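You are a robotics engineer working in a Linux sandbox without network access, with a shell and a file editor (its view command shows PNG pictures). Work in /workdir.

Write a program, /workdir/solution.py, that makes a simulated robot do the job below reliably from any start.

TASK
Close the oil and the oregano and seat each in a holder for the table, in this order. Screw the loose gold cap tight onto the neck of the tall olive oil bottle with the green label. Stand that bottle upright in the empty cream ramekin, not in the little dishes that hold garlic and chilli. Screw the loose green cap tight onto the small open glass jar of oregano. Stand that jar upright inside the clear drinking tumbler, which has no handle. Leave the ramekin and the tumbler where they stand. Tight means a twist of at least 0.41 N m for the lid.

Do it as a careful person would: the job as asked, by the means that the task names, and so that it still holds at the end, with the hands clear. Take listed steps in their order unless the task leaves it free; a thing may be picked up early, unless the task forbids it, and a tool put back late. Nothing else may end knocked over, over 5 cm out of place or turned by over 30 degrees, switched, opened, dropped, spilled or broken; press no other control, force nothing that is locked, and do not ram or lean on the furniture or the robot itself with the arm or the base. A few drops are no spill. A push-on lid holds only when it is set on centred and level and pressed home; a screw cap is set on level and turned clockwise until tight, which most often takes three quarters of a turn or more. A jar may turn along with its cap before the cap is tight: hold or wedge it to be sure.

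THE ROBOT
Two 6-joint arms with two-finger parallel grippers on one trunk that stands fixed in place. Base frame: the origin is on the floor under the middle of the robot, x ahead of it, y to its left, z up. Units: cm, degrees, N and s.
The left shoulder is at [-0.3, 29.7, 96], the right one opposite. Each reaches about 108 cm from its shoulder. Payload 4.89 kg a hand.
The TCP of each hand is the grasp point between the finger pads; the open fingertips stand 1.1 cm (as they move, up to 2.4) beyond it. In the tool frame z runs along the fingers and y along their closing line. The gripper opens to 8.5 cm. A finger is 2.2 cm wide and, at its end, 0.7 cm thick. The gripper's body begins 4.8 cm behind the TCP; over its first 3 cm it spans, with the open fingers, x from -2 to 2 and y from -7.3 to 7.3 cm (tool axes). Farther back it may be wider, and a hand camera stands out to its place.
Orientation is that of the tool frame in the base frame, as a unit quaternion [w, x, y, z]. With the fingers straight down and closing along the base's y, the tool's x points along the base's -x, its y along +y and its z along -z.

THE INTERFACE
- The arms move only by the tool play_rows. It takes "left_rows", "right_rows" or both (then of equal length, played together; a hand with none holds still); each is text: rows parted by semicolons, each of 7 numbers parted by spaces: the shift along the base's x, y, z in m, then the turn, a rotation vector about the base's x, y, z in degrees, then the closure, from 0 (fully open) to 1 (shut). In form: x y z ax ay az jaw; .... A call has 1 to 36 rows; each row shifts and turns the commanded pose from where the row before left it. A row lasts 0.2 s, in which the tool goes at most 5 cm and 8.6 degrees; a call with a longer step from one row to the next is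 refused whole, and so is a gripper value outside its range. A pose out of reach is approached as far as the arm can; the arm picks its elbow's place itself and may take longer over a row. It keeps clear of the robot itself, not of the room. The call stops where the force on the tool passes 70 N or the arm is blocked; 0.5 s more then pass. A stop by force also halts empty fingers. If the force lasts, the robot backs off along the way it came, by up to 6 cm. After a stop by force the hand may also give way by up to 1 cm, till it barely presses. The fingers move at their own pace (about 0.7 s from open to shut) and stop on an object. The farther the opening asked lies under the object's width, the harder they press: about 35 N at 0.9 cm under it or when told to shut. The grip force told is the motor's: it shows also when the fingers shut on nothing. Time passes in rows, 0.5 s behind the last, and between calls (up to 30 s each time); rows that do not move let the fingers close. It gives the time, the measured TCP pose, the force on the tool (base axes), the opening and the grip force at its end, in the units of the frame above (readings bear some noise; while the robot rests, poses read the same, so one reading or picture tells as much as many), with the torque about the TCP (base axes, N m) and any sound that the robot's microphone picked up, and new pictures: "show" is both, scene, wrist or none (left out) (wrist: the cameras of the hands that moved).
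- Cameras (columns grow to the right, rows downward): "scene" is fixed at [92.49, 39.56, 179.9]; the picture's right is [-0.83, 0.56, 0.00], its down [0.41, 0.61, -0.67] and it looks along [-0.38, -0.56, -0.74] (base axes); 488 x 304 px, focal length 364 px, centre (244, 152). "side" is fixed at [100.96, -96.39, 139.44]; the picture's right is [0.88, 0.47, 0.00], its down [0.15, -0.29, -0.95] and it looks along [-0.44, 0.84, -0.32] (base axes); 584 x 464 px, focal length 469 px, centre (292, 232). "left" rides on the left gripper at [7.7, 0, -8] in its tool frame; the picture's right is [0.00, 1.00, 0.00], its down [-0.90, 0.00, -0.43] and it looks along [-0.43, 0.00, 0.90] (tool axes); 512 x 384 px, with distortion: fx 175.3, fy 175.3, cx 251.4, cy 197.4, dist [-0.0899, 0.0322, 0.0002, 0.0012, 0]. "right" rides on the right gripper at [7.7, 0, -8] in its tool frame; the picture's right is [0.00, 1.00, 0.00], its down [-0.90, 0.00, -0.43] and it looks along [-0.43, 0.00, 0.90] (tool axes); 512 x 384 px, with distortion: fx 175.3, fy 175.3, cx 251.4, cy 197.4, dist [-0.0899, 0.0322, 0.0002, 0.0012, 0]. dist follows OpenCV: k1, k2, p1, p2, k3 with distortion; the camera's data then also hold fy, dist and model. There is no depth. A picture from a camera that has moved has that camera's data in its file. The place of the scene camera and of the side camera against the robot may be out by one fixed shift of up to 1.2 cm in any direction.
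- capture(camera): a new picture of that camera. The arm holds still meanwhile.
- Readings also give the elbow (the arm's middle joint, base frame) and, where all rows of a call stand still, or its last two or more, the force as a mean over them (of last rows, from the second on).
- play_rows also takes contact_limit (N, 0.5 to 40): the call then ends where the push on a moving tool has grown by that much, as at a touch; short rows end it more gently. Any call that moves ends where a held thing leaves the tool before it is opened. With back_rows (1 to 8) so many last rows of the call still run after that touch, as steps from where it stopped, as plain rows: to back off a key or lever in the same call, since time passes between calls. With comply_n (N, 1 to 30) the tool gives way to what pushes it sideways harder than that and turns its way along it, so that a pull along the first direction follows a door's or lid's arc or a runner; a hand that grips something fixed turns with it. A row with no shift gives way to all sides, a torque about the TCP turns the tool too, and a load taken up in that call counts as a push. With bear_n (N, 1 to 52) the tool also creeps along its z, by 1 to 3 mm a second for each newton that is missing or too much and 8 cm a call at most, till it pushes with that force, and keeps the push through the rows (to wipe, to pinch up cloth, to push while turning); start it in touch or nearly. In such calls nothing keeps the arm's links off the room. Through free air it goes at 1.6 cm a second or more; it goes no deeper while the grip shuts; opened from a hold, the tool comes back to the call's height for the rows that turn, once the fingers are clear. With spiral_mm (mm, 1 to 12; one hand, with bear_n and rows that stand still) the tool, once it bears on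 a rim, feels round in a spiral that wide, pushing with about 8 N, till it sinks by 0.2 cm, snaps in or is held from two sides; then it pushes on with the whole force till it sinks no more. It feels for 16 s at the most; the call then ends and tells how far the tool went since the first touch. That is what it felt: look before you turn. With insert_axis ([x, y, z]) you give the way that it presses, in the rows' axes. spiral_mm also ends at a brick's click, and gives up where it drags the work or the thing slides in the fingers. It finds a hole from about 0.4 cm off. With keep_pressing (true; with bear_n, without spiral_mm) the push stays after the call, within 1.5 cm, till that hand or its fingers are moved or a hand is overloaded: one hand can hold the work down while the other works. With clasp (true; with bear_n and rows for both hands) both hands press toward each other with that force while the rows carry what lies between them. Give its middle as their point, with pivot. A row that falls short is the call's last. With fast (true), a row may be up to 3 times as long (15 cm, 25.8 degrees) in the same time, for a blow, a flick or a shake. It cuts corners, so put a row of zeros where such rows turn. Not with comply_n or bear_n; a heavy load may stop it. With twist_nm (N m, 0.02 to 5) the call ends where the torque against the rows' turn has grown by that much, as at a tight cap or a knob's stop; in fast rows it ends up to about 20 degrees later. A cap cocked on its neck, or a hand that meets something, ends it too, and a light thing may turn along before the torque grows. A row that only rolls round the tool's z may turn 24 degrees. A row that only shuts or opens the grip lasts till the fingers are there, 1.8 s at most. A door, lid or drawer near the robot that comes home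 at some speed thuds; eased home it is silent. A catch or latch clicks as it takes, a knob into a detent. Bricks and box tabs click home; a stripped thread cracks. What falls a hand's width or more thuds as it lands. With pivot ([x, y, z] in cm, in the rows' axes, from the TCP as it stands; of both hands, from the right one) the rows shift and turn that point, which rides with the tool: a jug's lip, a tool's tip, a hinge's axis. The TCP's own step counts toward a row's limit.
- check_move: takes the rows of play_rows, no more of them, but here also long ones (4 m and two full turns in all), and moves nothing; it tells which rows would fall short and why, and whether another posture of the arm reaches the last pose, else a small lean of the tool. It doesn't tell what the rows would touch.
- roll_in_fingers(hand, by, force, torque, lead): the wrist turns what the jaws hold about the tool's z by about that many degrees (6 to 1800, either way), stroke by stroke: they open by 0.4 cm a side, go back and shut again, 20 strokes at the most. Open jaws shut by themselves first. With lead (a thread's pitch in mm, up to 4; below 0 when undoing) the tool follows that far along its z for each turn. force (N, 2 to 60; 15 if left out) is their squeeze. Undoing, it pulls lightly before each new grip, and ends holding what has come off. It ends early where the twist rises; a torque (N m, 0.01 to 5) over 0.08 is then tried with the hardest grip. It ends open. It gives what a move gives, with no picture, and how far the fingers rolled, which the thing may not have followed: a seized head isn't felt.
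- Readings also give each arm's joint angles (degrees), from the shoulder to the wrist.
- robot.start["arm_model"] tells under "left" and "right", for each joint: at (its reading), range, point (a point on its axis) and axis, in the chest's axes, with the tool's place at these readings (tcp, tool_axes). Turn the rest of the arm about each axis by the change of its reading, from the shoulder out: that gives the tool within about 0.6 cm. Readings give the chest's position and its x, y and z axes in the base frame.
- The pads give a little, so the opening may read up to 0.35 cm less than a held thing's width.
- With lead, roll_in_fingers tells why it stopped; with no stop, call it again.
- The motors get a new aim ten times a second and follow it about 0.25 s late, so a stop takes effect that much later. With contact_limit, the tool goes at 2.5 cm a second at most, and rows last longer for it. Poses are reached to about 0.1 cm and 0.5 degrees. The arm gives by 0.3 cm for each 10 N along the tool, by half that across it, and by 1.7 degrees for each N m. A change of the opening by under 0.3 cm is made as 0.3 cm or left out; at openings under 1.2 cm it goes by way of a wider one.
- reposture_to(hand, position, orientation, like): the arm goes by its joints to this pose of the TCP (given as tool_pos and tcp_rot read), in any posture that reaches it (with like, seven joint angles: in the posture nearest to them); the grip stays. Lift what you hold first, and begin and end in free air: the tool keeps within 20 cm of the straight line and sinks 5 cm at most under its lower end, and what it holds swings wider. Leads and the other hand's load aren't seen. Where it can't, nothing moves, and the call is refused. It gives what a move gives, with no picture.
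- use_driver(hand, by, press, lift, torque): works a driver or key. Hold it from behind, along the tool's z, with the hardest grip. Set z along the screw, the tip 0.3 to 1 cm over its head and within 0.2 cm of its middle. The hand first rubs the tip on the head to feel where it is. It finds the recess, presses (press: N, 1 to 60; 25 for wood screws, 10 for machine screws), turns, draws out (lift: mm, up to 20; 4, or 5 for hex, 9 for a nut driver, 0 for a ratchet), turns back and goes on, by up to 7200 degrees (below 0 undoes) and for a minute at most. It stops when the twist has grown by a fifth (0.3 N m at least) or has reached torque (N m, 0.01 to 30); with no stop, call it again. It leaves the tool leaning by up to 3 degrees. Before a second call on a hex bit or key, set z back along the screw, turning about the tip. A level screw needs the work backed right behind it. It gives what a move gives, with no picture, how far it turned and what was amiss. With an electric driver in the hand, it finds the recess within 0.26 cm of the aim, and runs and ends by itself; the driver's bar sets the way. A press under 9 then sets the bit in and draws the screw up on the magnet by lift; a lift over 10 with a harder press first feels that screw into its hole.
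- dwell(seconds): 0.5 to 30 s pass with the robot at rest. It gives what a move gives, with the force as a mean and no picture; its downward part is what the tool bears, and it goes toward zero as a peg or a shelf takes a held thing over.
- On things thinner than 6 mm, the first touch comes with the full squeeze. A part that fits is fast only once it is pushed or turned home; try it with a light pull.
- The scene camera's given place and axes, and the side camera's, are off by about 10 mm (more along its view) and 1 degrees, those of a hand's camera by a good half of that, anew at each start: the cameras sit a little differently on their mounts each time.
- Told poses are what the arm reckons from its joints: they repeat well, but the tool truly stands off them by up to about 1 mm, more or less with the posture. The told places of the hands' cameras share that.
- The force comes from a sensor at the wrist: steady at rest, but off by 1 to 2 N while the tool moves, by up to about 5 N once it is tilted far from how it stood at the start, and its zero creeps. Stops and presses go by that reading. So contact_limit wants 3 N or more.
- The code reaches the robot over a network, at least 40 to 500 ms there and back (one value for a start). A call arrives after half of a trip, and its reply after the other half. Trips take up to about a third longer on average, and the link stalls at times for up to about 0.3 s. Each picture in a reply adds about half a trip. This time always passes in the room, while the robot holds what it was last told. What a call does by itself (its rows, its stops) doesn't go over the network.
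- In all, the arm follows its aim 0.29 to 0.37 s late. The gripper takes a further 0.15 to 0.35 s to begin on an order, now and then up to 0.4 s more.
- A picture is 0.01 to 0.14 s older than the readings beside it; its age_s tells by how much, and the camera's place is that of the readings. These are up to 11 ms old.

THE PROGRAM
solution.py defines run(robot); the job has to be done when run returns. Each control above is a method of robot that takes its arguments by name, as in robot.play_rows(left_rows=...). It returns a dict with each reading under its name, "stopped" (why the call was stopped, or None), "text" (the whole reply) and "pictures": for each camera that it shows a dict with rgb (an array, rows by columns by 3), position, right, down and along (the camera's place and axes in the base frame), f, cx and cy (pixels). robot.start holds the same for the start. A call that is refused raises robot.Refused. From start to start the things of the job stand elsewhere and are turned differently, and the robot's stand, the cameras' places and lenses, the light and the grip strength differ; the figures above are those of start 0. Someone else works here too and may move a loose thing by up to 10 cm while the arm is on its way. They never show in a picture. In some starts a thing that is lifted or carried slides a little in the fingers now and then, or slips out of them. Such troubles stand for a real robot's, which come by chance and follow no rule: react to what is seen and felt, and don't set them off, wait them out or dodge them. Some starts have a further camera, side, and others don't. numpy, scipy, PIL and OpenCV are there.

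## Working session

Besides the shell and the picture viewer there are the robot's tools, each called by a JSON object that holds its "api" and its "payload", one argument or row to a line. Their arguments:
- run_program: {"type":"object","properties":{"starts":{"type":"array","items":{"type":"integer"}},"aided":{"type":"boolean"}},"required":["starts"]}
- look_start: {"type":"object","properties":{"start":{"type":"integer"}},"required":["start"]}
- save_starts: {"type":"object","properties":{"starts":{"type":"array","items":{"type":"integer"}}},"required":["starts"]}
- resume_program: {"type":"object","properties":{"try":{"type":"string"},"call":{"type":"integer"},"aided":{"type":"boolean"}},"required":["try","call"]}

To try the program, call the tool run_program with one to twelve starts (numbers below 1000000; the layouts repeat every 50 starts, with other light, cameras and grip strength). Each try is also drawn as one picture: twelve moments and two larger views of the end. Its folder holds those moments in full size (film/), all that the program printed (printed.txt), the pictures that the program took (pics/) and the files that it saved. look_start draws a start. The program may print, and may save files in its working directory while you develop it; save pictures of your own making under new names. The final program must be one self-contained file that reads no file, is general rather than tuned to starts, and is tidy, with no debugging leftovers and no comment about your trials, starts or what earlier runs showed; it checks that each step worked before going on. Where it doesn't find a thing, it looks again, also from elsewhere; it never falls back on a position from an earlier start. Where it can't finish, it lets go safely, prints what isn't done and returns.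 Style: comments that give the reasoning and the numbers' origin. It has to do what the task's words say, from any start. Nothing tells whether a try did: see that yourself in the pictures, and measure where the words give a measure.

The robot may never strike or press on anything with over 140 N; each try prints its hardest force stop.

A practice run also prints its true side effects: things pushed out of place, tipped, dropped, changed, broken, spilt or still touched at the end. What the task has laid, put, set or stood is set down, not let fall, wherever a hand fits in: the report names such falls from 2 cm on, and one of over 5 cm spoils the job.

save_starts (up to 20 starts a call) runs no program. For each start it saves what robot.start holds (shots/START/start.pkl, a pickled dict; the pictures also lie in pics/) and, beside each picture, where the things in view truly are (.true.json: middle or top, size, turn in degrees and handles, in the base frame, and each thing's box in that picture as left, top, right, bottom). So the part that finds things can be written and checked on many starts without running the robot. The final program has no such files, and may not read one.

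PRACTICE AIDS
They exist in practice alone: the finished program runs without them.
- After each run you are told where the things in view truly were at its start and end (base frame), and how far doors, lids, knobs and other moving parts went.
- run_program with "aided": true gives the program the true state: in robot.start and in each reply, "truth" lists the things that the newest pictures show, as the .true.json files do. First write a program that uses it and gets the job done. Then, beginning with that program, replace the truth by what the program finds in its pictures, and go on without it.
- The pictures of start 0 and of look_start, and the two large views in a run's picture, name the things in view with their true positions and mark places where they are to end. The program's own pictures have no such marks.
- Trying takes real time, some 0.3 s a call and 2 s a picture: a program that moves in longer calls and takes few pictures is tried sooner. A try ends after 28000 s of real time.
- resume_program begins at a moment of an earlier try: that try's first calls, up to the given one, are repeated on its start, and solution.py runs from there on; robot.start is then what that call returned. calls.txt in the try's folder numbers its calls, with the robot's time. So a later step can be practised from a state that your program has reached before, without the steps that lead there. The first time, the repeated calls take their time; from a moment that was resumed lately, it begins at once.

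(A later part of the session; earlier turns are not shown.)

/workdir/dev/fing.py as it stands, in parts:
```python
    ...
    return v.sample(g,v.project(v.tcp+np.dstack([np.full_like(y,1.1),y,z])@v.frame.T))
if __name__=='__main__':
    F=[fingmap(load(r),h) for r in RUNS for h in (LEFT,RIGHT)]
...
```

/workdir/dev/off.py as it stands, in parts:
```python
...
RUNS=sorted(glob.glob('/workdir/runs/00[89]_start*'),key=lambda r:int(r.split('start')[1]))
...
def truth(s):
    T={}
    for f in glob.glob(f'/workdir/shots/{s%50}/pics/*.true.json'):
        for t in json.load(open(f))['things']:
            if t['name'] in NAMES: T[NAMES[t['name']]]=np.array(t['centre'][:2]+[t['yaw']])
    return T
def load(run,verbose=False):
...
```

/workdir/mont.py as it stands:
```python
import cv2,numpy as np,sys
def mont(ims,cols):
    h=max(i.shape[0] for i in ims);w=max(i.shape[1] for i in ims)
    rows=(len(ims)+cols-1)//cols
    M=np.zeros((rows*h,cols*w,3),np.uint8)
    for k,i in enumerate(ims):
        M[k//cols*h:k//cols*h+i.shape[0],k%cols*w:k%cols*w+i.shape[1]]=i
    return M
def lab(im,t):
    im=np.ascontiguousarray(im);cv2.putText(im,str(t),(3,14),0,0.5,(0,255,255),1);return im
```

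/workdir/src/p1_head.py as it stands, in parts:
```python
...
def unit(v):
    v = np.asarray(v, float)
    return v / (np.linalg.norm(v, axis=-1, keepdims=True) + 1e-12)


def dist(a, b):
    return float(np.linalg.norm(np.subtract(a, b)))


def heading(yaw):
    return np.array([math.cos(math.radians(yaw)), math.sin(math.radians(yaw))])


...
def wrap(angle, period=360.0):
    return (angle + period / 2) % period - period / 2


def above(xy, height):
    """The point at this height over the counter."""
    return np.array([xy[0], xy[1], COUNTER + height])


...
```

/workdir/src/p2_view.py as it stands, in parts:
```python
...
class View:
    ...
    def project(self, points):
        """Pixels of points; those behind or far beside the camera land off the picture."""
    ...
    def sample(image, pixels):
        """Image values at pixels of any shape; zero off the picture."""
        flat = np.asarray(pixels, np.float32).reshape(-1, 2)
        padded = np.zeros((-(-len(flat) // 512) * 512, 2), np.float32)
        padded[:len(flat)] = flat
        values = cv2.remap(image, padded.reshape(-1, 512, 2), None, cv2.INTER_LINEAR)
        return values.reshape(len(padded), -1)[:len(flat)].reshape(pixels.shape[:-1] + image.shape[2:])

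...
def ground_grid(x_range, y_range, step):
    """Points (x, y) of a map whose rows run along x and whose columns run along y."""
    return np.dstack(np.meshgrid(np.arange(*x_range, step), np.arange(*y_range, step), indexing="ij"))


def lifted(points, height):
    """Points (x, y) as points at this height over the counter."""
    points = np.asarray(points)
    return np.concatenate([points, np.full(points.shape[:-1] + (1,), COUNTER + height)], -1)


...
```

View /workdir/v/a.png

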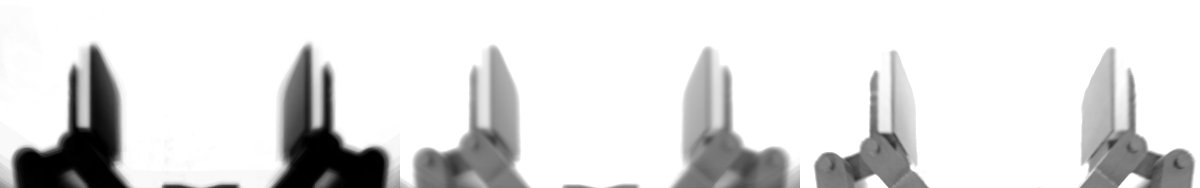

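```bash
cd /workdir; cat > src/p3_shapes.py <<'E'


# ---------------------------------------------------------------- finding things

class Shape:
    """A thing's outline as a camera would see it, to be scored against the edges in pictures.

    rings: (radius, height, part, points), where part is "all" or the half "near" or "far".
    walls: (radius, height, radius, height, points a side).
    A radius of SQUARE stands for the bottle's body, a square with round corners.
    """

    def __init__(self, radius, height, rings, walls):
        self.radius, self.height, self.rings, self.walls = radius, height, rings, walls

    def outline(self, eye, yaw):
        """Points and tangents for cameras at `eye` (n x 3, from the middle of the foot)."""
        toward = np.arctan2(eye[:, 1:2], eye[:, :1])
        away = np.hypot(eye[:, :1], eye[:, 1:2])
        points, tangents = [], []

        def add(angle, radius, height, along):
            cos, sin = np.cos(angle), np.sin(angle)
            if radius is SQUARE:
                # The corner that lies this way, and its rounding.
                corner = np.floor((angle - math.radians(yaw)) / (np.pi / 2)) * np.pi / 2 + np.pi / 4 + math.radians(yaw)
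                out = (BODY / 2 - BODY_CORNER) * math.sqrt(2)
                x, y = out * np.cos(corner) + BODY_CORNER * cos, out * np.sin(corner) + BODY_CORNER * sin
            else:
                x, y = radius * cos, radius * sin
            points.append(np.stack([x, y, height + 0 * x], -1))
            tangents.append(np.stack([-sin, cos, 0 * x] if along is None else
                                     [along[0] * cos, along[0] * sin, along[1] + 0 * x], -1))

        for radius, height, part, count in self.rings:
            middle, span = {"all": (0, 2 * np.pi), "near": (0, 2.6), "far": (np.pi, 2.6)}[part]
            share = (np.arange(count) + 0.5) / count - 0.5
            if radius is SQUARE:
                # The lower edges of the two faces that are turned to the camera.
                first = np.floor((toward - math.radians(yaw)) / (np.pi / 2)) * np.pi / 2 + math.radians(yaw)
                for face in (first, first + np.pi / 2):
                    cos, sin = np.cos(face) + 0 * share, np.sin(face) + 0 * share
                    side = share * (BODY - 2 * BODY_CORNER)
                    points.append(np.stack([BODY / 2 * cos - side * sin, BODY / 2 * sin + side * cos, height + 0 * cos], -1))
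                    tangents.append(np.stack([-sin, cos, 0 * cos], -1))
            else:
                add(toward + middle + span * share, radius, height, None)
        for r0, z0, r1, z1, count in self.walls:
            share = (np.arange(count) + 0.5) / count
            square = r0 is SQUARE
            radius = SQUARE if square else r0 + (r1 - r0) * share
            graze = np.arccos(np.minimum((3.5 if square else r0) / away, 1)) + 0 * share
            for side in (-1, 1):
                add(toward + side * graze, radius, z0 + (z1 - z0) * share, (0, 1) if square else unit([r1 - r0, z1 - z0]))
        return np.concatenate(points, 1), np.concatenate(tangents, 1)

    def votes(self, view, feet, yaw=0.0, blur=0.7, tilt=None):
        """For each foot and outline point: how well the edge there agrees, and if it is in view."""
        eye = (view.place - feet).astype(np.float32)
        points, tangents = self.outline(eye if tilt is None else eye @ tilt, yaw)
        if tilt is not None:
            points, tangents = points @ tilt.T, tangents @ tilt.T
        points = points + feet[:, None]
        pixels = view.project(points)
        du, dv = np.moveaxis(view.project(points + 0.1 * tangents) - pixels, -1, 0)
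        field = view.sample(view.field(blur), pixels)
        return (field[..., 0] * (dv * dv - du * du) - 2 * field[..., 1] * du * dv) / (du * du + dv * dv + 1e-9), field[..., 2]

    def score(self, views, feet, yaw=0.0, blur=0.7, tilt=None):
        """The mean agreement: 0 by chance, 1 for a clean outline. Near views count for more."""
        feet = np.asarray(feet, np.float32).reshape(-1, 3)
        total, weight = np.zeros(len(feet)), np.zeros(len(feet))
        for view in views:
            middle = feet + self.height / 2 * UP
            trust = np.minimum(30 / np.linalg.norm(middle - view.place, axis=1), 1) ** 2
            inside = np.abs(view.project(middle) - view.lens[:2, 2]).max(1) < 330
            use = np.flatnonzero(inside & (trust > 0.15))
            if len(use):
                agree, seen = self.votes(view, feet[use], yaw, blur, tilt)
                total[use] += trust[use] * agree.mean(1)
                weight[use] += trust[use] * seen.mean(1)
        # What is barely in view must not win on a few lucky points.
        return total / np.maximum(weight, 0.3 * len(views) ** 0.6)


# Sizes as measured in close views of the things and between the fingers.
SQUARE, BODY, BODY_CORNER = "square", 6.1, 1.1
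SHAPES = {
    "bottle": Shape(3.9, 28.8, [(SQUARE, 0.2, "near", 5), (1.3, 28.8, "all", 8)],
                    [(SQUARE, 0.5, SQUARE, 18.5, 14), (1.25, 23.5, 1.25, 28.5, 4)]),
    "jar": Shape(2.15, 10.0, [(1.6, 9.9, "all", 18), (2.05, 7.6, "all", 14)], [(2.1, 0.5, 2.1, 7.5, 7)]),
    "ramekin": Shape(4.5, 4.6, [(4.4, 4.5, "far", 12), (4.05, 4.6, "far", 12), (4.2, 4.6, "near", 8), (4.15, 0.1, "near", 10)],
                     [(4.2, 0.5, 4.4, 4.2, 3)]),
    "tumbler": Shape(4.0, 9.2, [(3.85, 9.15, "all", 40)], [(3.5, 1.0, 3.9, 8.5, 5)]),
    "gold cap": Shape(1.65, 2.0, [(1.6, 1.95, "all", 16), (1.62, 0.05, "near", 8)], [(1.62, 0.3, 1.62, 1.7, 2)]),
    "green cap": Shape(1.95, 1.8, [(1.9, 1.75, "all", 16), (1.95, 0.05, "near", 8)], [(1.95, 0.3, 1.95, 1.5, 2)]),
}


def peaks(score, grid, count, apart):
    """The best places of a score map, each at least `apart` from a better one."""
    score, found = score.copy(), []
    for _ in range(count):
        best = np.unravel_index(score.argmax(), score.shape)
        found.append((float(score[best]), grid[best]))
        score[np.linalg.norm(grid - grid[best], axis=2) < apart] = -1
    return found


def sharpen(shape, views, foot, yaw=0.0, reach=0.6):
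    """Close in on the best place near `foot`; returns score, foot and yaw."""
    square = shape is SHAPES["bottle"]
    for step, blur, swing in ((reach / 3, 1.0, 6), (reach / 8, 0.7, 2.5), (0.03, 0.7, 1)):
        shifts = np.array([(x, y, 0) for x in range(-4, 5) for y in range(-4, 5)]) * step
        yaws = yaw + swing * np.arange(-3, 4) if square else [yaw]
        scores = np.array([shape.score(views, foot + shifts, y, blur) for y in yaws])
        a, b = np.unravel_index(scores.argmax(), scores.shape)
        foot, yaw = foot + shifts[b], float(yaws[a])
    return float(scores.max()), foot, yaw
E
cat > dev/t1.py <<'E'
exec(open('/workdir/dev/off.py').read())
res={}
for r in RUNS:
    s=int(r.split('start')[1]);V=load(r)[:12];T=truth(s);t=time.time();line=f'{s:2d}'
    for n in sys.argv[1].split(','):
        sh=SHAPES[n];g=ground_grid((52,104),(-60,56),.5);f=lifted(g,0).reshape(-1,3)
        yaws=(0,30,60) if n=='bottle' else (0,)
        if n=='bottle': g=g[::2,::2];f=lifted(g,0).reshape(-1,3)
        sc=np.array([sh.score(V,f,y,1.2) for y in yaws]).max(0).reshape(g.shape[:2])
        c=[]
        for v,xy in peaks(sc,g,4,4):
            y=max(yaws,key=lambda y:sh.score(V,above(xy,0),y,1.2)[0]); c.append(sharpen(sh,V,above(xy,0),y))
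        c.sort(key=lambda a:-a[0]);res[s,n]=c
        if n in T:
            k=[i for i,a in enumerate(c) if dist(a[1][:2],T[n][:2])<1.5]
            o=[a for i,a in enumerate(c) if i not in k][0]
            line+=f' | {n[:3]} '+(f'#{k[0]} {c[k[0]][0]:.2f} {c[k[0]][1][:2]-T[n][:2]}'+(f' {wrap(c[k[0]][2]-T[n][2],90):.0f}' if n=='bottle' else '') if k else 'MISS')+f' o {o[0]:.2f} {o[1][:2].round()}'
        else: line+=f' | {n[:3]} {c[0][0]:.2f} {c[0][1][:2]} o {c[1][0]:.2f} {c[1][1][:2].round()}'
    print(line,f'{time.time()-t:.0f}s',flush=True)
E
(python3 dev/t1.py bottle,jar,tumbler > v/o1.txt &  python3 dev/t1.py "ramekin,gold cap,green cap" > v/o2.txt; wait); cat v/o1.txt v/o2.txt
```

```text
 0 | bot #0 0.75 [0.27 0.03] -2 o 0.31 [64. 14.] | jar #0 0.48 [ 0.22 -0.15] o 0.29 [78.  4.] | tum #0 0.66 [-0.03 -0.07] o 0.34 [64. 14.] 8s
 1 | bot #0 0.72 [0.05 0.17] 3 o 0.48 [ 59. -57.] | jar #0 0.49 [0.15 0.2 ] o 0.28 [72. -1.] | tum #0 0.69 [0.25 0.2 ] o 0.38 [69. 23.] 7s
 2 | bot #0 0.80 [-0.02  0.26] -4 o 0.32 [67.  4.] | jar #0 0.50 [-0.08  0.21] o 0.27 [68. 10.] | tum #0 0.73 [0.05 0.23] o 0.42 [83. 22.] 7s
 3 | bot #0 0.65 [ 0.05 -0.  ] -5 o 0.49 [ 63. -57.] | jar #1 0.24 [0.03 0.07] o 0.26 [76. -1.] | tum #0 0.66 [0.08 0.27] o 0.34 [75. 42.] 7s
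 4 | bot #0 0.73 [0.17 0.  ] -4 o 0.40 [ 63. -52.] | jar #0 0.35 [ 0.43 -0.03] o 0.27 [73.  2.] | tum #0 0.78 [ 0.34 -0.21] o 0.38 [72. 26.] 8s
 5 | bot #0 0.76 [0.12 0.04] -3 o 0.37 [ 64. -56.] | jar #0 0.42 [ 0.15 -0.07] o 0.28 [103. -28.] | tum #0 0.70 [ 0.15 -0.13] o 0.37 [71. 24.] 7s
 6 | bot #0 0.80 [0.12 0.03] -2 o 0.49 [ 63. -57.] | jar #0 0.52 [0.12 0.09] o 0.27 [65. 15.] | tum #0 0.72 [0.12 0.13] o 0.38 [72. 38.] 8s
 7 | bot #0 0.81 [0.12 0.  ] -1 o 0.45 [ 62. -57.] | jar #0 0.37 [ 0.1  -0.12] o 0.22 [70. 22.] | tum #0 0.67 [ 0.28 -0.25] o 0.35 [72. 23.] 7s
 8 | bot #0 0.76 [ 0.06 -0.13] -3 o 0.37 [ 63. -52.] | jar #1 0.27 [ 0.11 -0.1 ] o 0.29 [74. 12.] | tum #0 0.72 [ 0.21 -0.03] o 0.38 [80. 40.] 7s
 9 | bot #0 0.70 [-0.15  0.07] 0 o 0.41 [ 63. -56.] | jar #0 0.53 [-0.02  0.07] o 0.37 [77.  5.] | tum #0 0.68 [0.08 0.11] o 0.37 [ 86. -34.] 7s
10 | bot #0 0.76 [-0.02  0.08] 4 o 0.35 [ 59. -56.] | jar #0 0.56 [0.   0.07] o 0.23 [70. 11.] | tum #0 0.78 [-0.05  0.12] o 0.42 [74. 35.] 7s
11 | bot #0 0.80 [ 0.08 -0.2 ] 2 o 0.36 [ 63. -55.] | jar #1 0.27 [ 0.05 -0.04] o 0.30 [79. 29.] | tum #0 0.62 [ 0.01 -0.06] o 0.38 [66. 36.] 7s
12 | bot #0 0.72 [ 0.  -0.2] -6 o 0.29 [ 58. -60.] | jar #0 0.34 [-0.03 -0.12] o 0.28 [77.  2.] | tum #0 0.51 [-0.02 -0.14] o 0.33 [73. 42.] 7s
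14 | bot #0 0.80 [ 0.11 -0.1 ] 2 o 0.43 [ 63. -57.] | jar #0 0.31 [0.1 0.1] o 0.26 [64. 16.] | tum #0 0.68 [-0.17  0.  ] o 0.36 [66. 33.] 7s
17 | bot #0 0.78 [-0.06 -0.15] 4 o 0.36 [59.  1.] | jar #0 0.31 [ 0.02 -0.23] o 0.31 [60. -5.] | tum #0 0.82 [ 0.08 -0.2 ] o 0.33 [ 86. -38.] 7s
21 | bot #0 0.78 [ 0.01 -0.17] -2 o 0.42 [90. 15.] | jar #0 0.39 [ 0.13 -0.08] o 0.31 [88. 15.] | tum #0 0.54 [ 0.11 -0.16] o 0.43 [77. 29.] 8s
22 | bot #0 0.79 [ 0.1  -0.03] 1 o 0.42 [ 63. -52.] | jar #0 0.38 [ 0.15 -0.12] o 0.36 [81. 30.] | tum #0 0.72 [ 0.18 -0.1 ] o 0.40 [67. 26.] 8s
24 | bot #0 0.71 [ 0.07 -0.03] -4 o 0.26 [68. -5.] | jar #0 0.26 [-0.05 -0.12] o 0.26 [76. -8.] | tum #0 0.51 [0.01 0.15] o 0.43 [77. 32.] 8s
26 | bot #0 0.76 [ 0.   -0.08] 0 o 0.30 [ 63. -40.] | jar #0 0.61 [0.12 0.07] o 0.37 [71.  4.] | tum #0 0.78 [0.1  0.08] o 0.38 [73. 38.] 7s
30 | bot #0 0.72 [-0.1  -0.04] -0 o 0.48 [ 63. -56.] | jar MISS o 0.29 [75.  7.] | tum #0 0.73 [0.11 0.25] o 0.42 [72. 19.] 7s
32 | bot #0 0.68 [ 0.08 -0.03] -14 o 0.44 [ 63. -57.] | jar MISS o 0.29 [82.  6.] | tum #0 0.72 [0.18 0.03] o 0.43 [78. 25.] 7s
35 | bot #0 0.74 [ 0.12 -0.13] -0 o 0.50 [ 58. -56.] | jar #0 0.40 [0.17 0.07] o 0.25 [102. -33.] | tum #0 0.59 [ 0.12 -0.04] o 0.41 [60. 16.] 7s
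37 | bot #0 0.71 [-0.09  0.  ] -10 o 0.38 [ 63. -52.] | jar #0 0.35 [-0.02  0.02] o 0.29 [81. 14.] | tum #0 0.64 [-0.02  0.07] o 0.41 [71. 32.] 6s
39 | bot #0 0.77 [-0.08 -0.07] -4 o 0.33 [ 99. -40.] | jar #0 0.36 [-0.07  0.07] o 0.27 [ 65. -41.] | tum #0 0.76 [0.17 0.26] o 0.32 [80. 14.] 7s
 0 | ram #0 0.71 [-0.05  0.  ] o 0.70 [ 90. -45.] | gol 0.76 [ 65.   -15.08] o 0.71 [63. -0.] | gre 0.80 [ 65.03 -15.2 ] o 0.65 [63. -0.] 5s
 1 | ram #0 0.76 [-0.01 -0.01] o 0.72 [ 90. -40.] | gol 0.75 [64.92 -9.8 ] o 0.73 [63.  5.] | gre 0.79 [65.03 -9.87] o 0.68 [63.  5.] 4s
 2 | ram #0 0.68 [-1.    0.01] o 0.64 [ 98. -33.] | gol 0.70 [ 74.8  -14.83] o 0.46 [73. -0.] | gre 0.76 [ 74.84 -14.93] o 0.42 [ 96. -33.] 4s
 3 | ram #0 0.70 [-0.05  0.11] o 0.66 [ 95. -40.] | gol 0.69 [68.05  5.12] o 0.68 [ 70. -10.] | gre 0.72 [ 70.   -10.03] o 0.62 [68.  5.] 4s
 4 | ram #0 0.74 [ 0.16 -0.04] o 0.72 [ 95. -35.] | gol 0.74 [68.17  9.93] o 0.55 [70. -5.] | gre 0.67 [68.08  9.8 ] o 0.57 [70. -5.] 4s
 5 | ram #0 0.76 [ 0.05 -0.13] o 0.71 [ 90. -35.] | gol 0.76 [64.95 -4.92] o 0.75 [63. 10.] | gre 0.82 [65.05 -5.03] o 0.65 [63. 10.] 5s
 6 | ram #0 0.73 [-0.1   0.03] o 0.70 [ 95. -40.] | gol 0.69 [69.85 -9.8 ] o 0.51 [68.  5.] | gre 0.73 [ 69.88 -10.1 ] o 0.49 [68.  5.] 4s
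 7 | ram #0 0.77 [0.1  0.23] o 0.69 [ 94. -28.] | gol 0.75 [ 70.05 -10.05] o 0.71 [68.  5.] | gre 0.79 [ 70.11 -10.2 ] o 0.61 [68.  5.] 4s
 8 | ram #0 0.76 [-0.13 -0.05] o 0.67 [ 95. -35.] | gol 0.70 [67.95  9.93] o 0.69 [70. -5.] | gre 0.76 [69.97 -5.12] o 0.59 [68. 10.] 4s
 9 | ram #0 0.80 [-0.28 -0.02] o 0.67 [ 89. -35.] | gol 0.74 [64.69 -4.8 ] o 0.65 [63. 10.] | gre 0.80 [64.88 -4.85] o 0.60 [63. 10.] 4s
10 | ram #0 0.77 [-0.07  0.  ] o 0.73 [ 90. -40.] | gol 0.76 [64.8  -9.93] o 0.71 [63.  5.] | gre 0.80 [ 64.89 -10.03] o 0.63 [63.  5.] 4s
11 | ram #0 0.83 [ 0.03 -0.07] o 0.71 [ 95. -35.] | gol 0.74 [68.03 10.  ] o 0.70 [70. -5.] | gre 0.76 [70.   -5.03] o 0.69 [68. 10.] 4s
12 | ram #0 0.78 [-0.1  -0.12] o 0.71 [100. -35.] | gol 0.73 [72.97  9.99] o 0.66 [75. -5.] | gre 0.72 [74.8  -5.17] o 0.68 [73. 10.] 4s
14 | ram #0 0.80 [0.07 0.08] o 0.69 [ 95. -40.] | gol 0.70 [ 70.03 -10.03] o 0.36 [68.  5.] | gre 0.75 [ 70.08 -10.1 ] o 0.36 [91. 21.] 4s
17 | ram #0 0.74 [ 0.03 -0.18] o 0.72 [ 90. -40.] | gol 0.62 [ 65.   -10.05] o 0.57 [63.  5.] | gre 0.68 [ 64.97 -10.26] o 0.50 [63.  5.] 4s
21 | ram #0 0.75 [-0.1  -0.23] o 0.70 [100. -35.] | gol 0.73 [73.03  9.93] o 0.67 [75. -5.] | gre 0.73 [74.92 -5.2 ] o 0.68 [73. 10.] 4s
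22 | ram #0 0.77 [0.05 0.  ] o 0.71 [ 95. -35.] | gol 0.72 [68.05 10.  ] o 0.70 [70. -5.] | gre 0.76 [70.03 -5.2 ] o 0.68 [68. 10.] 4s
24 | ram #0 0.75 [-0.02 -0.02] o 0.62 [ 98. -33.] | gol 0.69 [73.    0.04] o 0.64 [ 75. -15.] | gre 0.66 [ 74.84 -15.17] o 0.63 [73. -0.] 4s
26 | ram #0 0.77 [0.2  0.01] o 0.71 [ 90. -45.] | gol 0.77 [ 64.88 -14.97] o 0.76 [63.  0.] | gre 0.80 [ 64.95 -15.12] o 0.65 [63.  0.] 4s
30 | ram #0 0.74 [ 0.   -0.05] o 0.69 [ 95. -40.] | gol 0.71 [ 69.83 -10.  ] o 0.69 [68.  5.] | gre 0.77 [ 69.92 -10.04] o 0.59 [68.  5.] 4s
32 | ram #0 0.72 [-0.39 -0.33] o 0.63 [ 95. -40.] | gol 0.71 [68.08  4.92] o 0.68 [ 70. -10.] | gre 0.73 [ 70.   -10.27] o 0.64 [68.  5.] 4s
35 | ram #0 0.76 [ 0.09 -0.03] o 0.70 [ 90. -40.] | gol 0.75 [ 64.97 -10.  ] o 0.66 [63.  5.] | gre 0.80 [ 65.11 -10.2 ] o 0.56 [63.  5.] 4s
37 | ram #0 0.77 [-0.17 -0.03] o 0.72 [ 95. -35.] | gol 0.75 [67.92 10.04] o 0.71 [70. -5.] | gre 0.78 [69.89 -5.04] o 0.68 [68. 10.] 4s
39 | ram #0 0.66 [-0.05 -0.24] o 0.63 [ 98. -28.] | gol 0.72 [72.97  5.03] o 0.64 [ 75. -10.] | gre 0.70 [ 74.75 -10.12] o 0.67 [73.  5.] 4s
```

```bash
cd /workdir; cat > dev/learn.py <<'E'
exec(open('/workdir/dev/off.py').read())
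def rz(items,rs,zs):
    out=np.zeros((4,len(zs),len(rs)));cnt=out*0+1e-6
    R,Z=np.meshgrid(rs,zs)
    for v,foot in items:
        e=v.place-foot;d=np.linalg.norm(e)
        if d>55: continue
        w=min(30/d,1)**2;t=math.atan2(e[1],e[0]);F=v.field(.7)
        g=np.arccos(np.minimum(R/np.hypot(*e[:2]),1))
        for k,angs in enumerate(([t+a+0*R for a in (-.8,-.4,0,.4,.8)],[t+np.pi+a+0*R for a in (-.8,-.4,0,.4,.8)],[t+a+0*R for a in (-1.3,-1.8,1.3,1.8)],[t+g,t-g])):
            for a in angs:
                P=foot+np.dstack([R*np.cos(a),R*np.sin(a),Z]);T=np.dstack([-np.sin(a),np.cos(a),0*a]) if k<3 else UP
                p=v.project(P);du,dv=np.moveaxis(v.project(P+.1*T)-p,-1,0);f=v.sample(F,p)
                out[k]+=w*(f[...,0]*(dv*dv-du*du)-2*f[...,1]*du*dv)/(du*du+dv*dv+1e-9);cnt[k]+=w*f[...,2]
    return out/cnt
def show(m,rs,zs,s=3):
    ims=[]
    for k in range(4):
        im=cv2.resize(cv2.applyColorMap((np.clip((m[k][::-1]+.1)/1,0,1)*255).astype(np.uint8),cv2.COLORMAP_JET),None,fx=s,fy=s,interpolation=0)
        for z in range(math.ceil(zs[0]),int(zs[-1])+1):
            y=int((zs[-1]-z)/(zs[1]-zs[0])*s+s/2);cv2.line(im,(0,y),(400,y),(90,90,90));cv2.putText(im,str(z),(0,y),0,.35,(255,255,255))
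        for r in range(math.ceil(rs[0]),int(rs[-1])+1):
            x=int((r-rs[0])/(rs[1]-rs[0])*s+s/2);cv2.line(im,(x,0),(x,1000),(90,90,90));cv2.putText(im,str(r),(x,10),0,.35,(255,255,255))
        ims.append(im)
    return np.hstack(ims)
if __name__=='__main__':
    D=[(load(r),truth(int(r.split('start')[1]))) for r in RUNS[::2]]
    ims=[]
    for n,rs,zs in (('jar',np.arange(.5,3,.1),np.arange(-1,11.5,.1)),('ramekin',np.arange(2.5,5.3,.1),np.arange(-1,6,.1)),('tumbler',np.arange(2.5,5,.1),np.arange(-1,10.5,.1))):
        ims.append(show(rz([(v,above(T[n],0)) for V,T in D for v in V],rs,zs),rs,zs,4))
    H=max(i.shape[0] for i in ims)
    cv2.imwrite('v/a.png',np.hstack([np.pad(i,((H-i.shape[0],0),(0,10),(0,0))) for i in ims]))
E
python3 dev/learn.py
```

```text
(no output)
```

View /workdir/v/a.png

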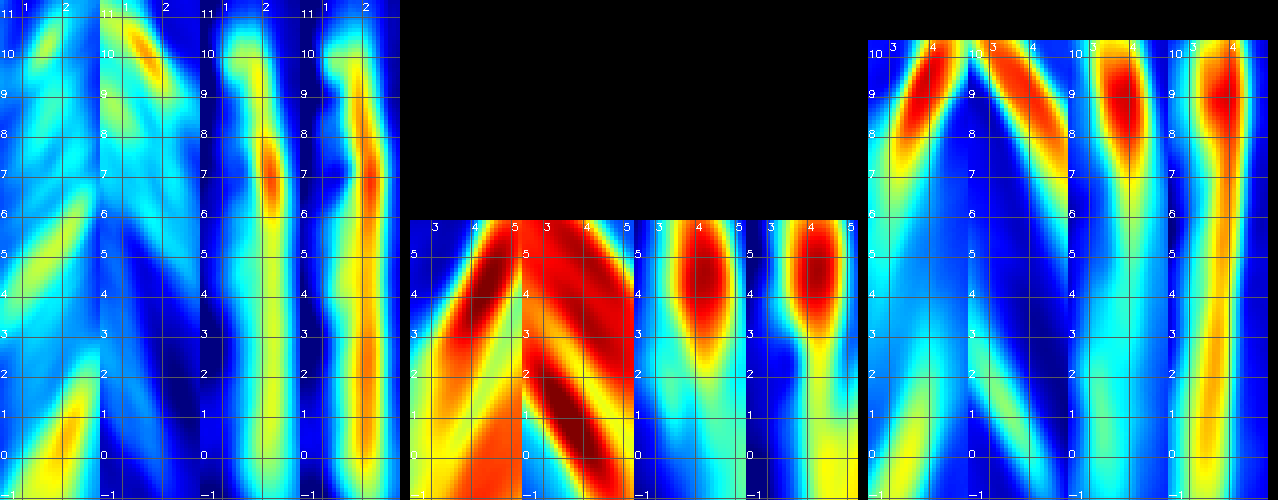

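```bash
cd /workdir; python3 - <<'E'
s=open('src/p3_shapes.py').read()
a=s.index('SHAPES = {');b=s.index('def peaks')
s=s[:a]+'''SHAPES = {
    "bottle": Shape(3.9, 28.8, [(SQUARE, 0.2, "near", 5), (1.3, 28.8, "all", 8)],
                    [(SQUARE, 0.5, SQUARE, 18.5, 14), (1.25, 23.5, 1.25, 28.5, 4)]),
    "jar": Shape(2.15, 10.0, [(1.6, 10.0, "far", 8), (1.55, 10.0, "near", 5), (2.1, 0.4, "near", 6), (2.1, 5.6, "near", 3)],
                 [(2.1, 0.3, 2.1, 7.5, 10), (1.8, 8.4, 1.7, 9.8, 2)]),
    "ramekin": Shape(4.5, 4.6, [(4.45, 4.55, "far", 10), (4.05, 4.55, "all", 24), (3.7, 0.8, "far", 10), (4.2, 0.1, "near", 8)],
                     [(4.25, 0.5, 4.4, 4.2, 3)]),
    "tumbler": Shape(4.0, 9.2, [(3.85, 9.15, "all", 36), (3.45, 0.3, "near", 5)], [(3.45, 0.3, 4.0, 7.5, 6)]),
    "gold cap": Shape(1.65, 2.0, [(1.6, 1.95, "all", 16), (1.62, 0.05, "near", 8)], [(1.62, 0.3, 1.62, 1.7, 2)]),
    "green cap": Shape(1.95, 1.8, [(1.9, 1.75, "all", 16), (1.95, 0.05, "near", 8)], [(1.95, 0.3, 1.95, 1.5, 2)]),
}


def tint(views, middle, radius, around):
    """How a round patch differs from the counter around it: logs of green/red, blue/red and red.

    Glare hides colours in the views from straight above, so the middle one of the views decides.
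    """
    ring = np.array([np.r_[heading(a), 0] for a in range(0, 360, 30)])
    found = []
    for view in views:
        if dist(view.place, middle) > 60:
            continue
        colours = []
        for points in (middle + np.vstack([ring * radius, ring * radius / 2]), above(middle, 0) + ring * around):
            pixels = view.project(points)
            seen = view.sample(view.clear, pixels) > 0.9
            if seen.mean() > 0.5:
                red, green, blue = np.log(view.sample(view.rgb, pixels)[seen] + 12.0).T
                colours.append(np.median([green - red, blue - red, red], axis=1))
        if len(colours) == 2:
            found.append(colours[0] - colours[1])
    return np.median(found, axis=0) if found else np.zeros(3)


'''+s[b:]
open('src/p3_shapes.py','w').write(s)
E
cat > dev/t2.py <<'E'
exec(open('/workdir/dev/off.py').read())
R={}
for r in RUNS:
    s=int(r.split('start')[1]);V=load(r)[:12];T=truth(s)
    sh=SHAPES['green cap'];g=ground_grid((60,80),(-20,0),.5)
    c=max(peaks(sh.score(V,lifted(g,0).reshape(-1,3),0,1.2).reshape(g.shape[:2]),g,3,3),key=lambda c:tint(V,above(c[1],1.2),1,3.4)[0])[1]
    off=np.round((c-[65,-15])/5)*5
    pickle.dump(off,open(f'v/off{s}.pkl','wb'))
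    for n,m,rad,ar in (('green',above(off+[65,-15],1.2),1.1,3.4),('gold',above(off+[63,0],1.2),1.1,3.4),('lemon',above(off+[96,11],4),1.1,3.4),('ramekin',above(T['ramekin'],2.5),2,7),('garlic',above(off+[89.5,-45],2.5),2,7),('chilli',above(off+[88.5,-33],2.5),2,7),('bottle',above(T['bottle'],4),2,8),('jar',above(T['jar'],4),1,4)):
        R.setdefault(n,[]).append(np.r_[tint(V,m,rad,ar),np.median([np.median(v.sample(v.edges[...,2]/v.grain,v.project(lifted(m[:2]+ground_grid((-1.5,1.6),(-1.5,1.6),.5),1.5)))) for v in V if dist(v.place,m)<50] or [0])])
for n,a in R.items(): print(n,np.min(a,0),np.median(a,0),np.max(a,0))
E
python3 dev/t2.py & python3 dev/t1.py jar,ramekin | cut -c1-110; wait
```

```text
green [ 0.09  0.01 -0.75  8.31] [ 0.61  0.3  -0.67 31.13] [ 0.7   0.33 -0.13 65.61]
gold [-0.19 -0.76 -0.25 24.27] [-0.1  -0.68 -0.1  47.88] [  0.02  -0.09  -0.02 105.53]
lemon [ 0.   -0.53 -0.    0.  ] [ 0.02 -0.1   0.    0.  ] [0.05 0.03 0.03 0.  ]
ramekin [0.05 0.08 0.   0.2 ] [0.07 0.17 0.06 1.  ] [0.11 0.24 0.12 1.91]
garlic [ 0.04 -0.22  0.03  0.  ] [ 0.04 -0.18  0.15  0.  ] [ 0.09 -0.06  0.2  18.89]
chilli [-0.11 -0.03 -0.68  0.  ] [-0.05  0.05 -0.52  0.  ] [-0.02  0.11 -0.35 34.04]
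bottle [-0.23 -0.48 -1.56  0.46] [ 0.02  0.03 -1.13 14.92] [  0.49   0.3   -0.16 130.48]
jar [-0.08 -0.07 -0.76  0.  ] [ 0.    0.   -0.29 17.67] [ 0.02  0.07 -0.04 89.66]
 0 | jar #0 0.61 [ 0.14 -0.12] o 0.41 [76.  6.] | ram #0 0.72 [-0.1   0.04] o 0.65 [ 90. -45.] 4s
 1 | jar #0 0.55 [0.18 0.23] o 0.40 [72. -1.] | ram #0 0.75 [-0.03  0.02] o 0.66 [ 90. -40.] 4s
 2 | jar #0 0.58 [-0.17  0.18] o 0.40 [68. 10.] | ram #0 0.67 [-0.22  0.1 ] o 0.60 [ 98. -33.] 4s
 3 | jar #1 0.35 [ 0.11 -0.05] o 0.36 [76. -1.] | ram #0 0.71 [-0.05  0.08] o 0.58 [ 95. -40.] 4s
 4 | jar #0 0.41 [ 0.36 -0.07] o 0.37 [73.  2.] | ram #0 0.74 [ 0.09 -0.07] o 0.65 [ 95. -35.] 4s
 5 | jar #0 0.51 [ 0.22 -0.07] o 0.40 [75. -8.] | ram #0 0.75 [-0.02 -0.02] o 0.66 [ 90. -35.] 4s
 6 | jar #0 0.62 [0.03 0.11] o 0.38 [66. 13.] | ram #0 0.73 [-0.07  0.03] o 0.64 [ 95. -40.] 4s
 7 | jar #0 0.48 [ 0.1  -0.12] o 0.32 [70. 23.] | ram #0 0.75 [0.07 0.12] o 0.64 [ 94. -28.] 3s
 8 | jar #0 0.41 [ 0.05 -0.16] o 0.37 [74. 12.] | ram #0 0.76 [-0.1 -0.1] o 0.60 [ 95. -35.] 4s
 9 | jar #0 0.56 [-0.05  0.07] o 0.49 [77.  5.] | ram #0 0.79 [-0.22 -0.02] o 0.63 [ 89. -35.] 4s
10 | jar #0 0.63 [-0.03  0.07] o 0.31 [70. 11.] | ram #0 0.77 [-0.1   0.03] o 0.68 [ 90. -40.] 4s
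11 | jar #0 0.38 [0.02 0.04] o 0.38 [79. 33.] | ram #0 0.82 [-0.02 -0.05] o 0.65 [ 95. -35.] 4s
12 | jar #0 0.44 [ 0.   -0.07] o 0.40 [77.  2.] | ram #0 0.80 [-0.13 -0.12] o 0.63 [100. -35.] 4s
14 | jar #0 0.38 [0.22 0.04] o 0.33 [64. 15.] | ram #0 0.79 [0.05 0.05] o 0.64 [ 95. -40.] 4s
17 | jar #0 0.42 [ 0.13 -0.18] o 0.38 [59. -3.] | ram #0 0.73 [ 0.1  -0.08] o 0.67 [ 90. -40.] 3s
21 | jar #0 0.50 [ 0.07 -0.15] o 0.40 [88. 15.] | ram #0 0.75 [-0.17 -0.2 ] o 0.62 [ 99. -35.] 4s
22 | jar #0 0.51 [ 0.11 -0.15] o 0.45 [81. 30.] | ram #0 0.75 [ 0.   -0.04] o 0.64 [ 95. -35.] 4s
24 | jar #0 0.38 [-0.15 -0.12] o 0.33 [76. -8.] | ram #0 0.75 [-0.1   0.01] o 0.58 [ 98. -33.] 3s
26 | jar #0 0.68 [0.05 0.04] o 0.47 [71.  4.] | ram #0 0.77 [ 0.14 -0.05] o 0.66 [ 90. -45.] 3s
30 | jar #2 0.28 [ 0.11 -0.1 ] o 0.41 [75.  6.] | ram #0 0.74 [-0.17  0.03] o 0.61 [ 95. -40.] 4s
32 | jar #1 0.36 [-0.02 -0.09] o 0.41 [82.  6.] | ram #0 0.72 [-0.19 -0.14] o 0.58 [ 95. -40.] 3s
35 | jar #0 0.49 [0.14 0.1 ] o 0.32 [ 65. -10.] | ram #0 0.75 [ 0.08 -0.04] o 0.65 [ 90. -40.] 4s
37 | jar #0 0.50 [-0.05  0.02] o 0.39 [81. 14.] | ram #0 0.77 [-0.2  -0.03] o 0.66 [ 95. -35.] 3s
39 | jar #0 0.52 [-0.06  0.07] o 0.37 [80. 13.] | ram #0 0.66 [-0.14 -0.2 ] o 0.59 [ 98. -28.] 3s
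```

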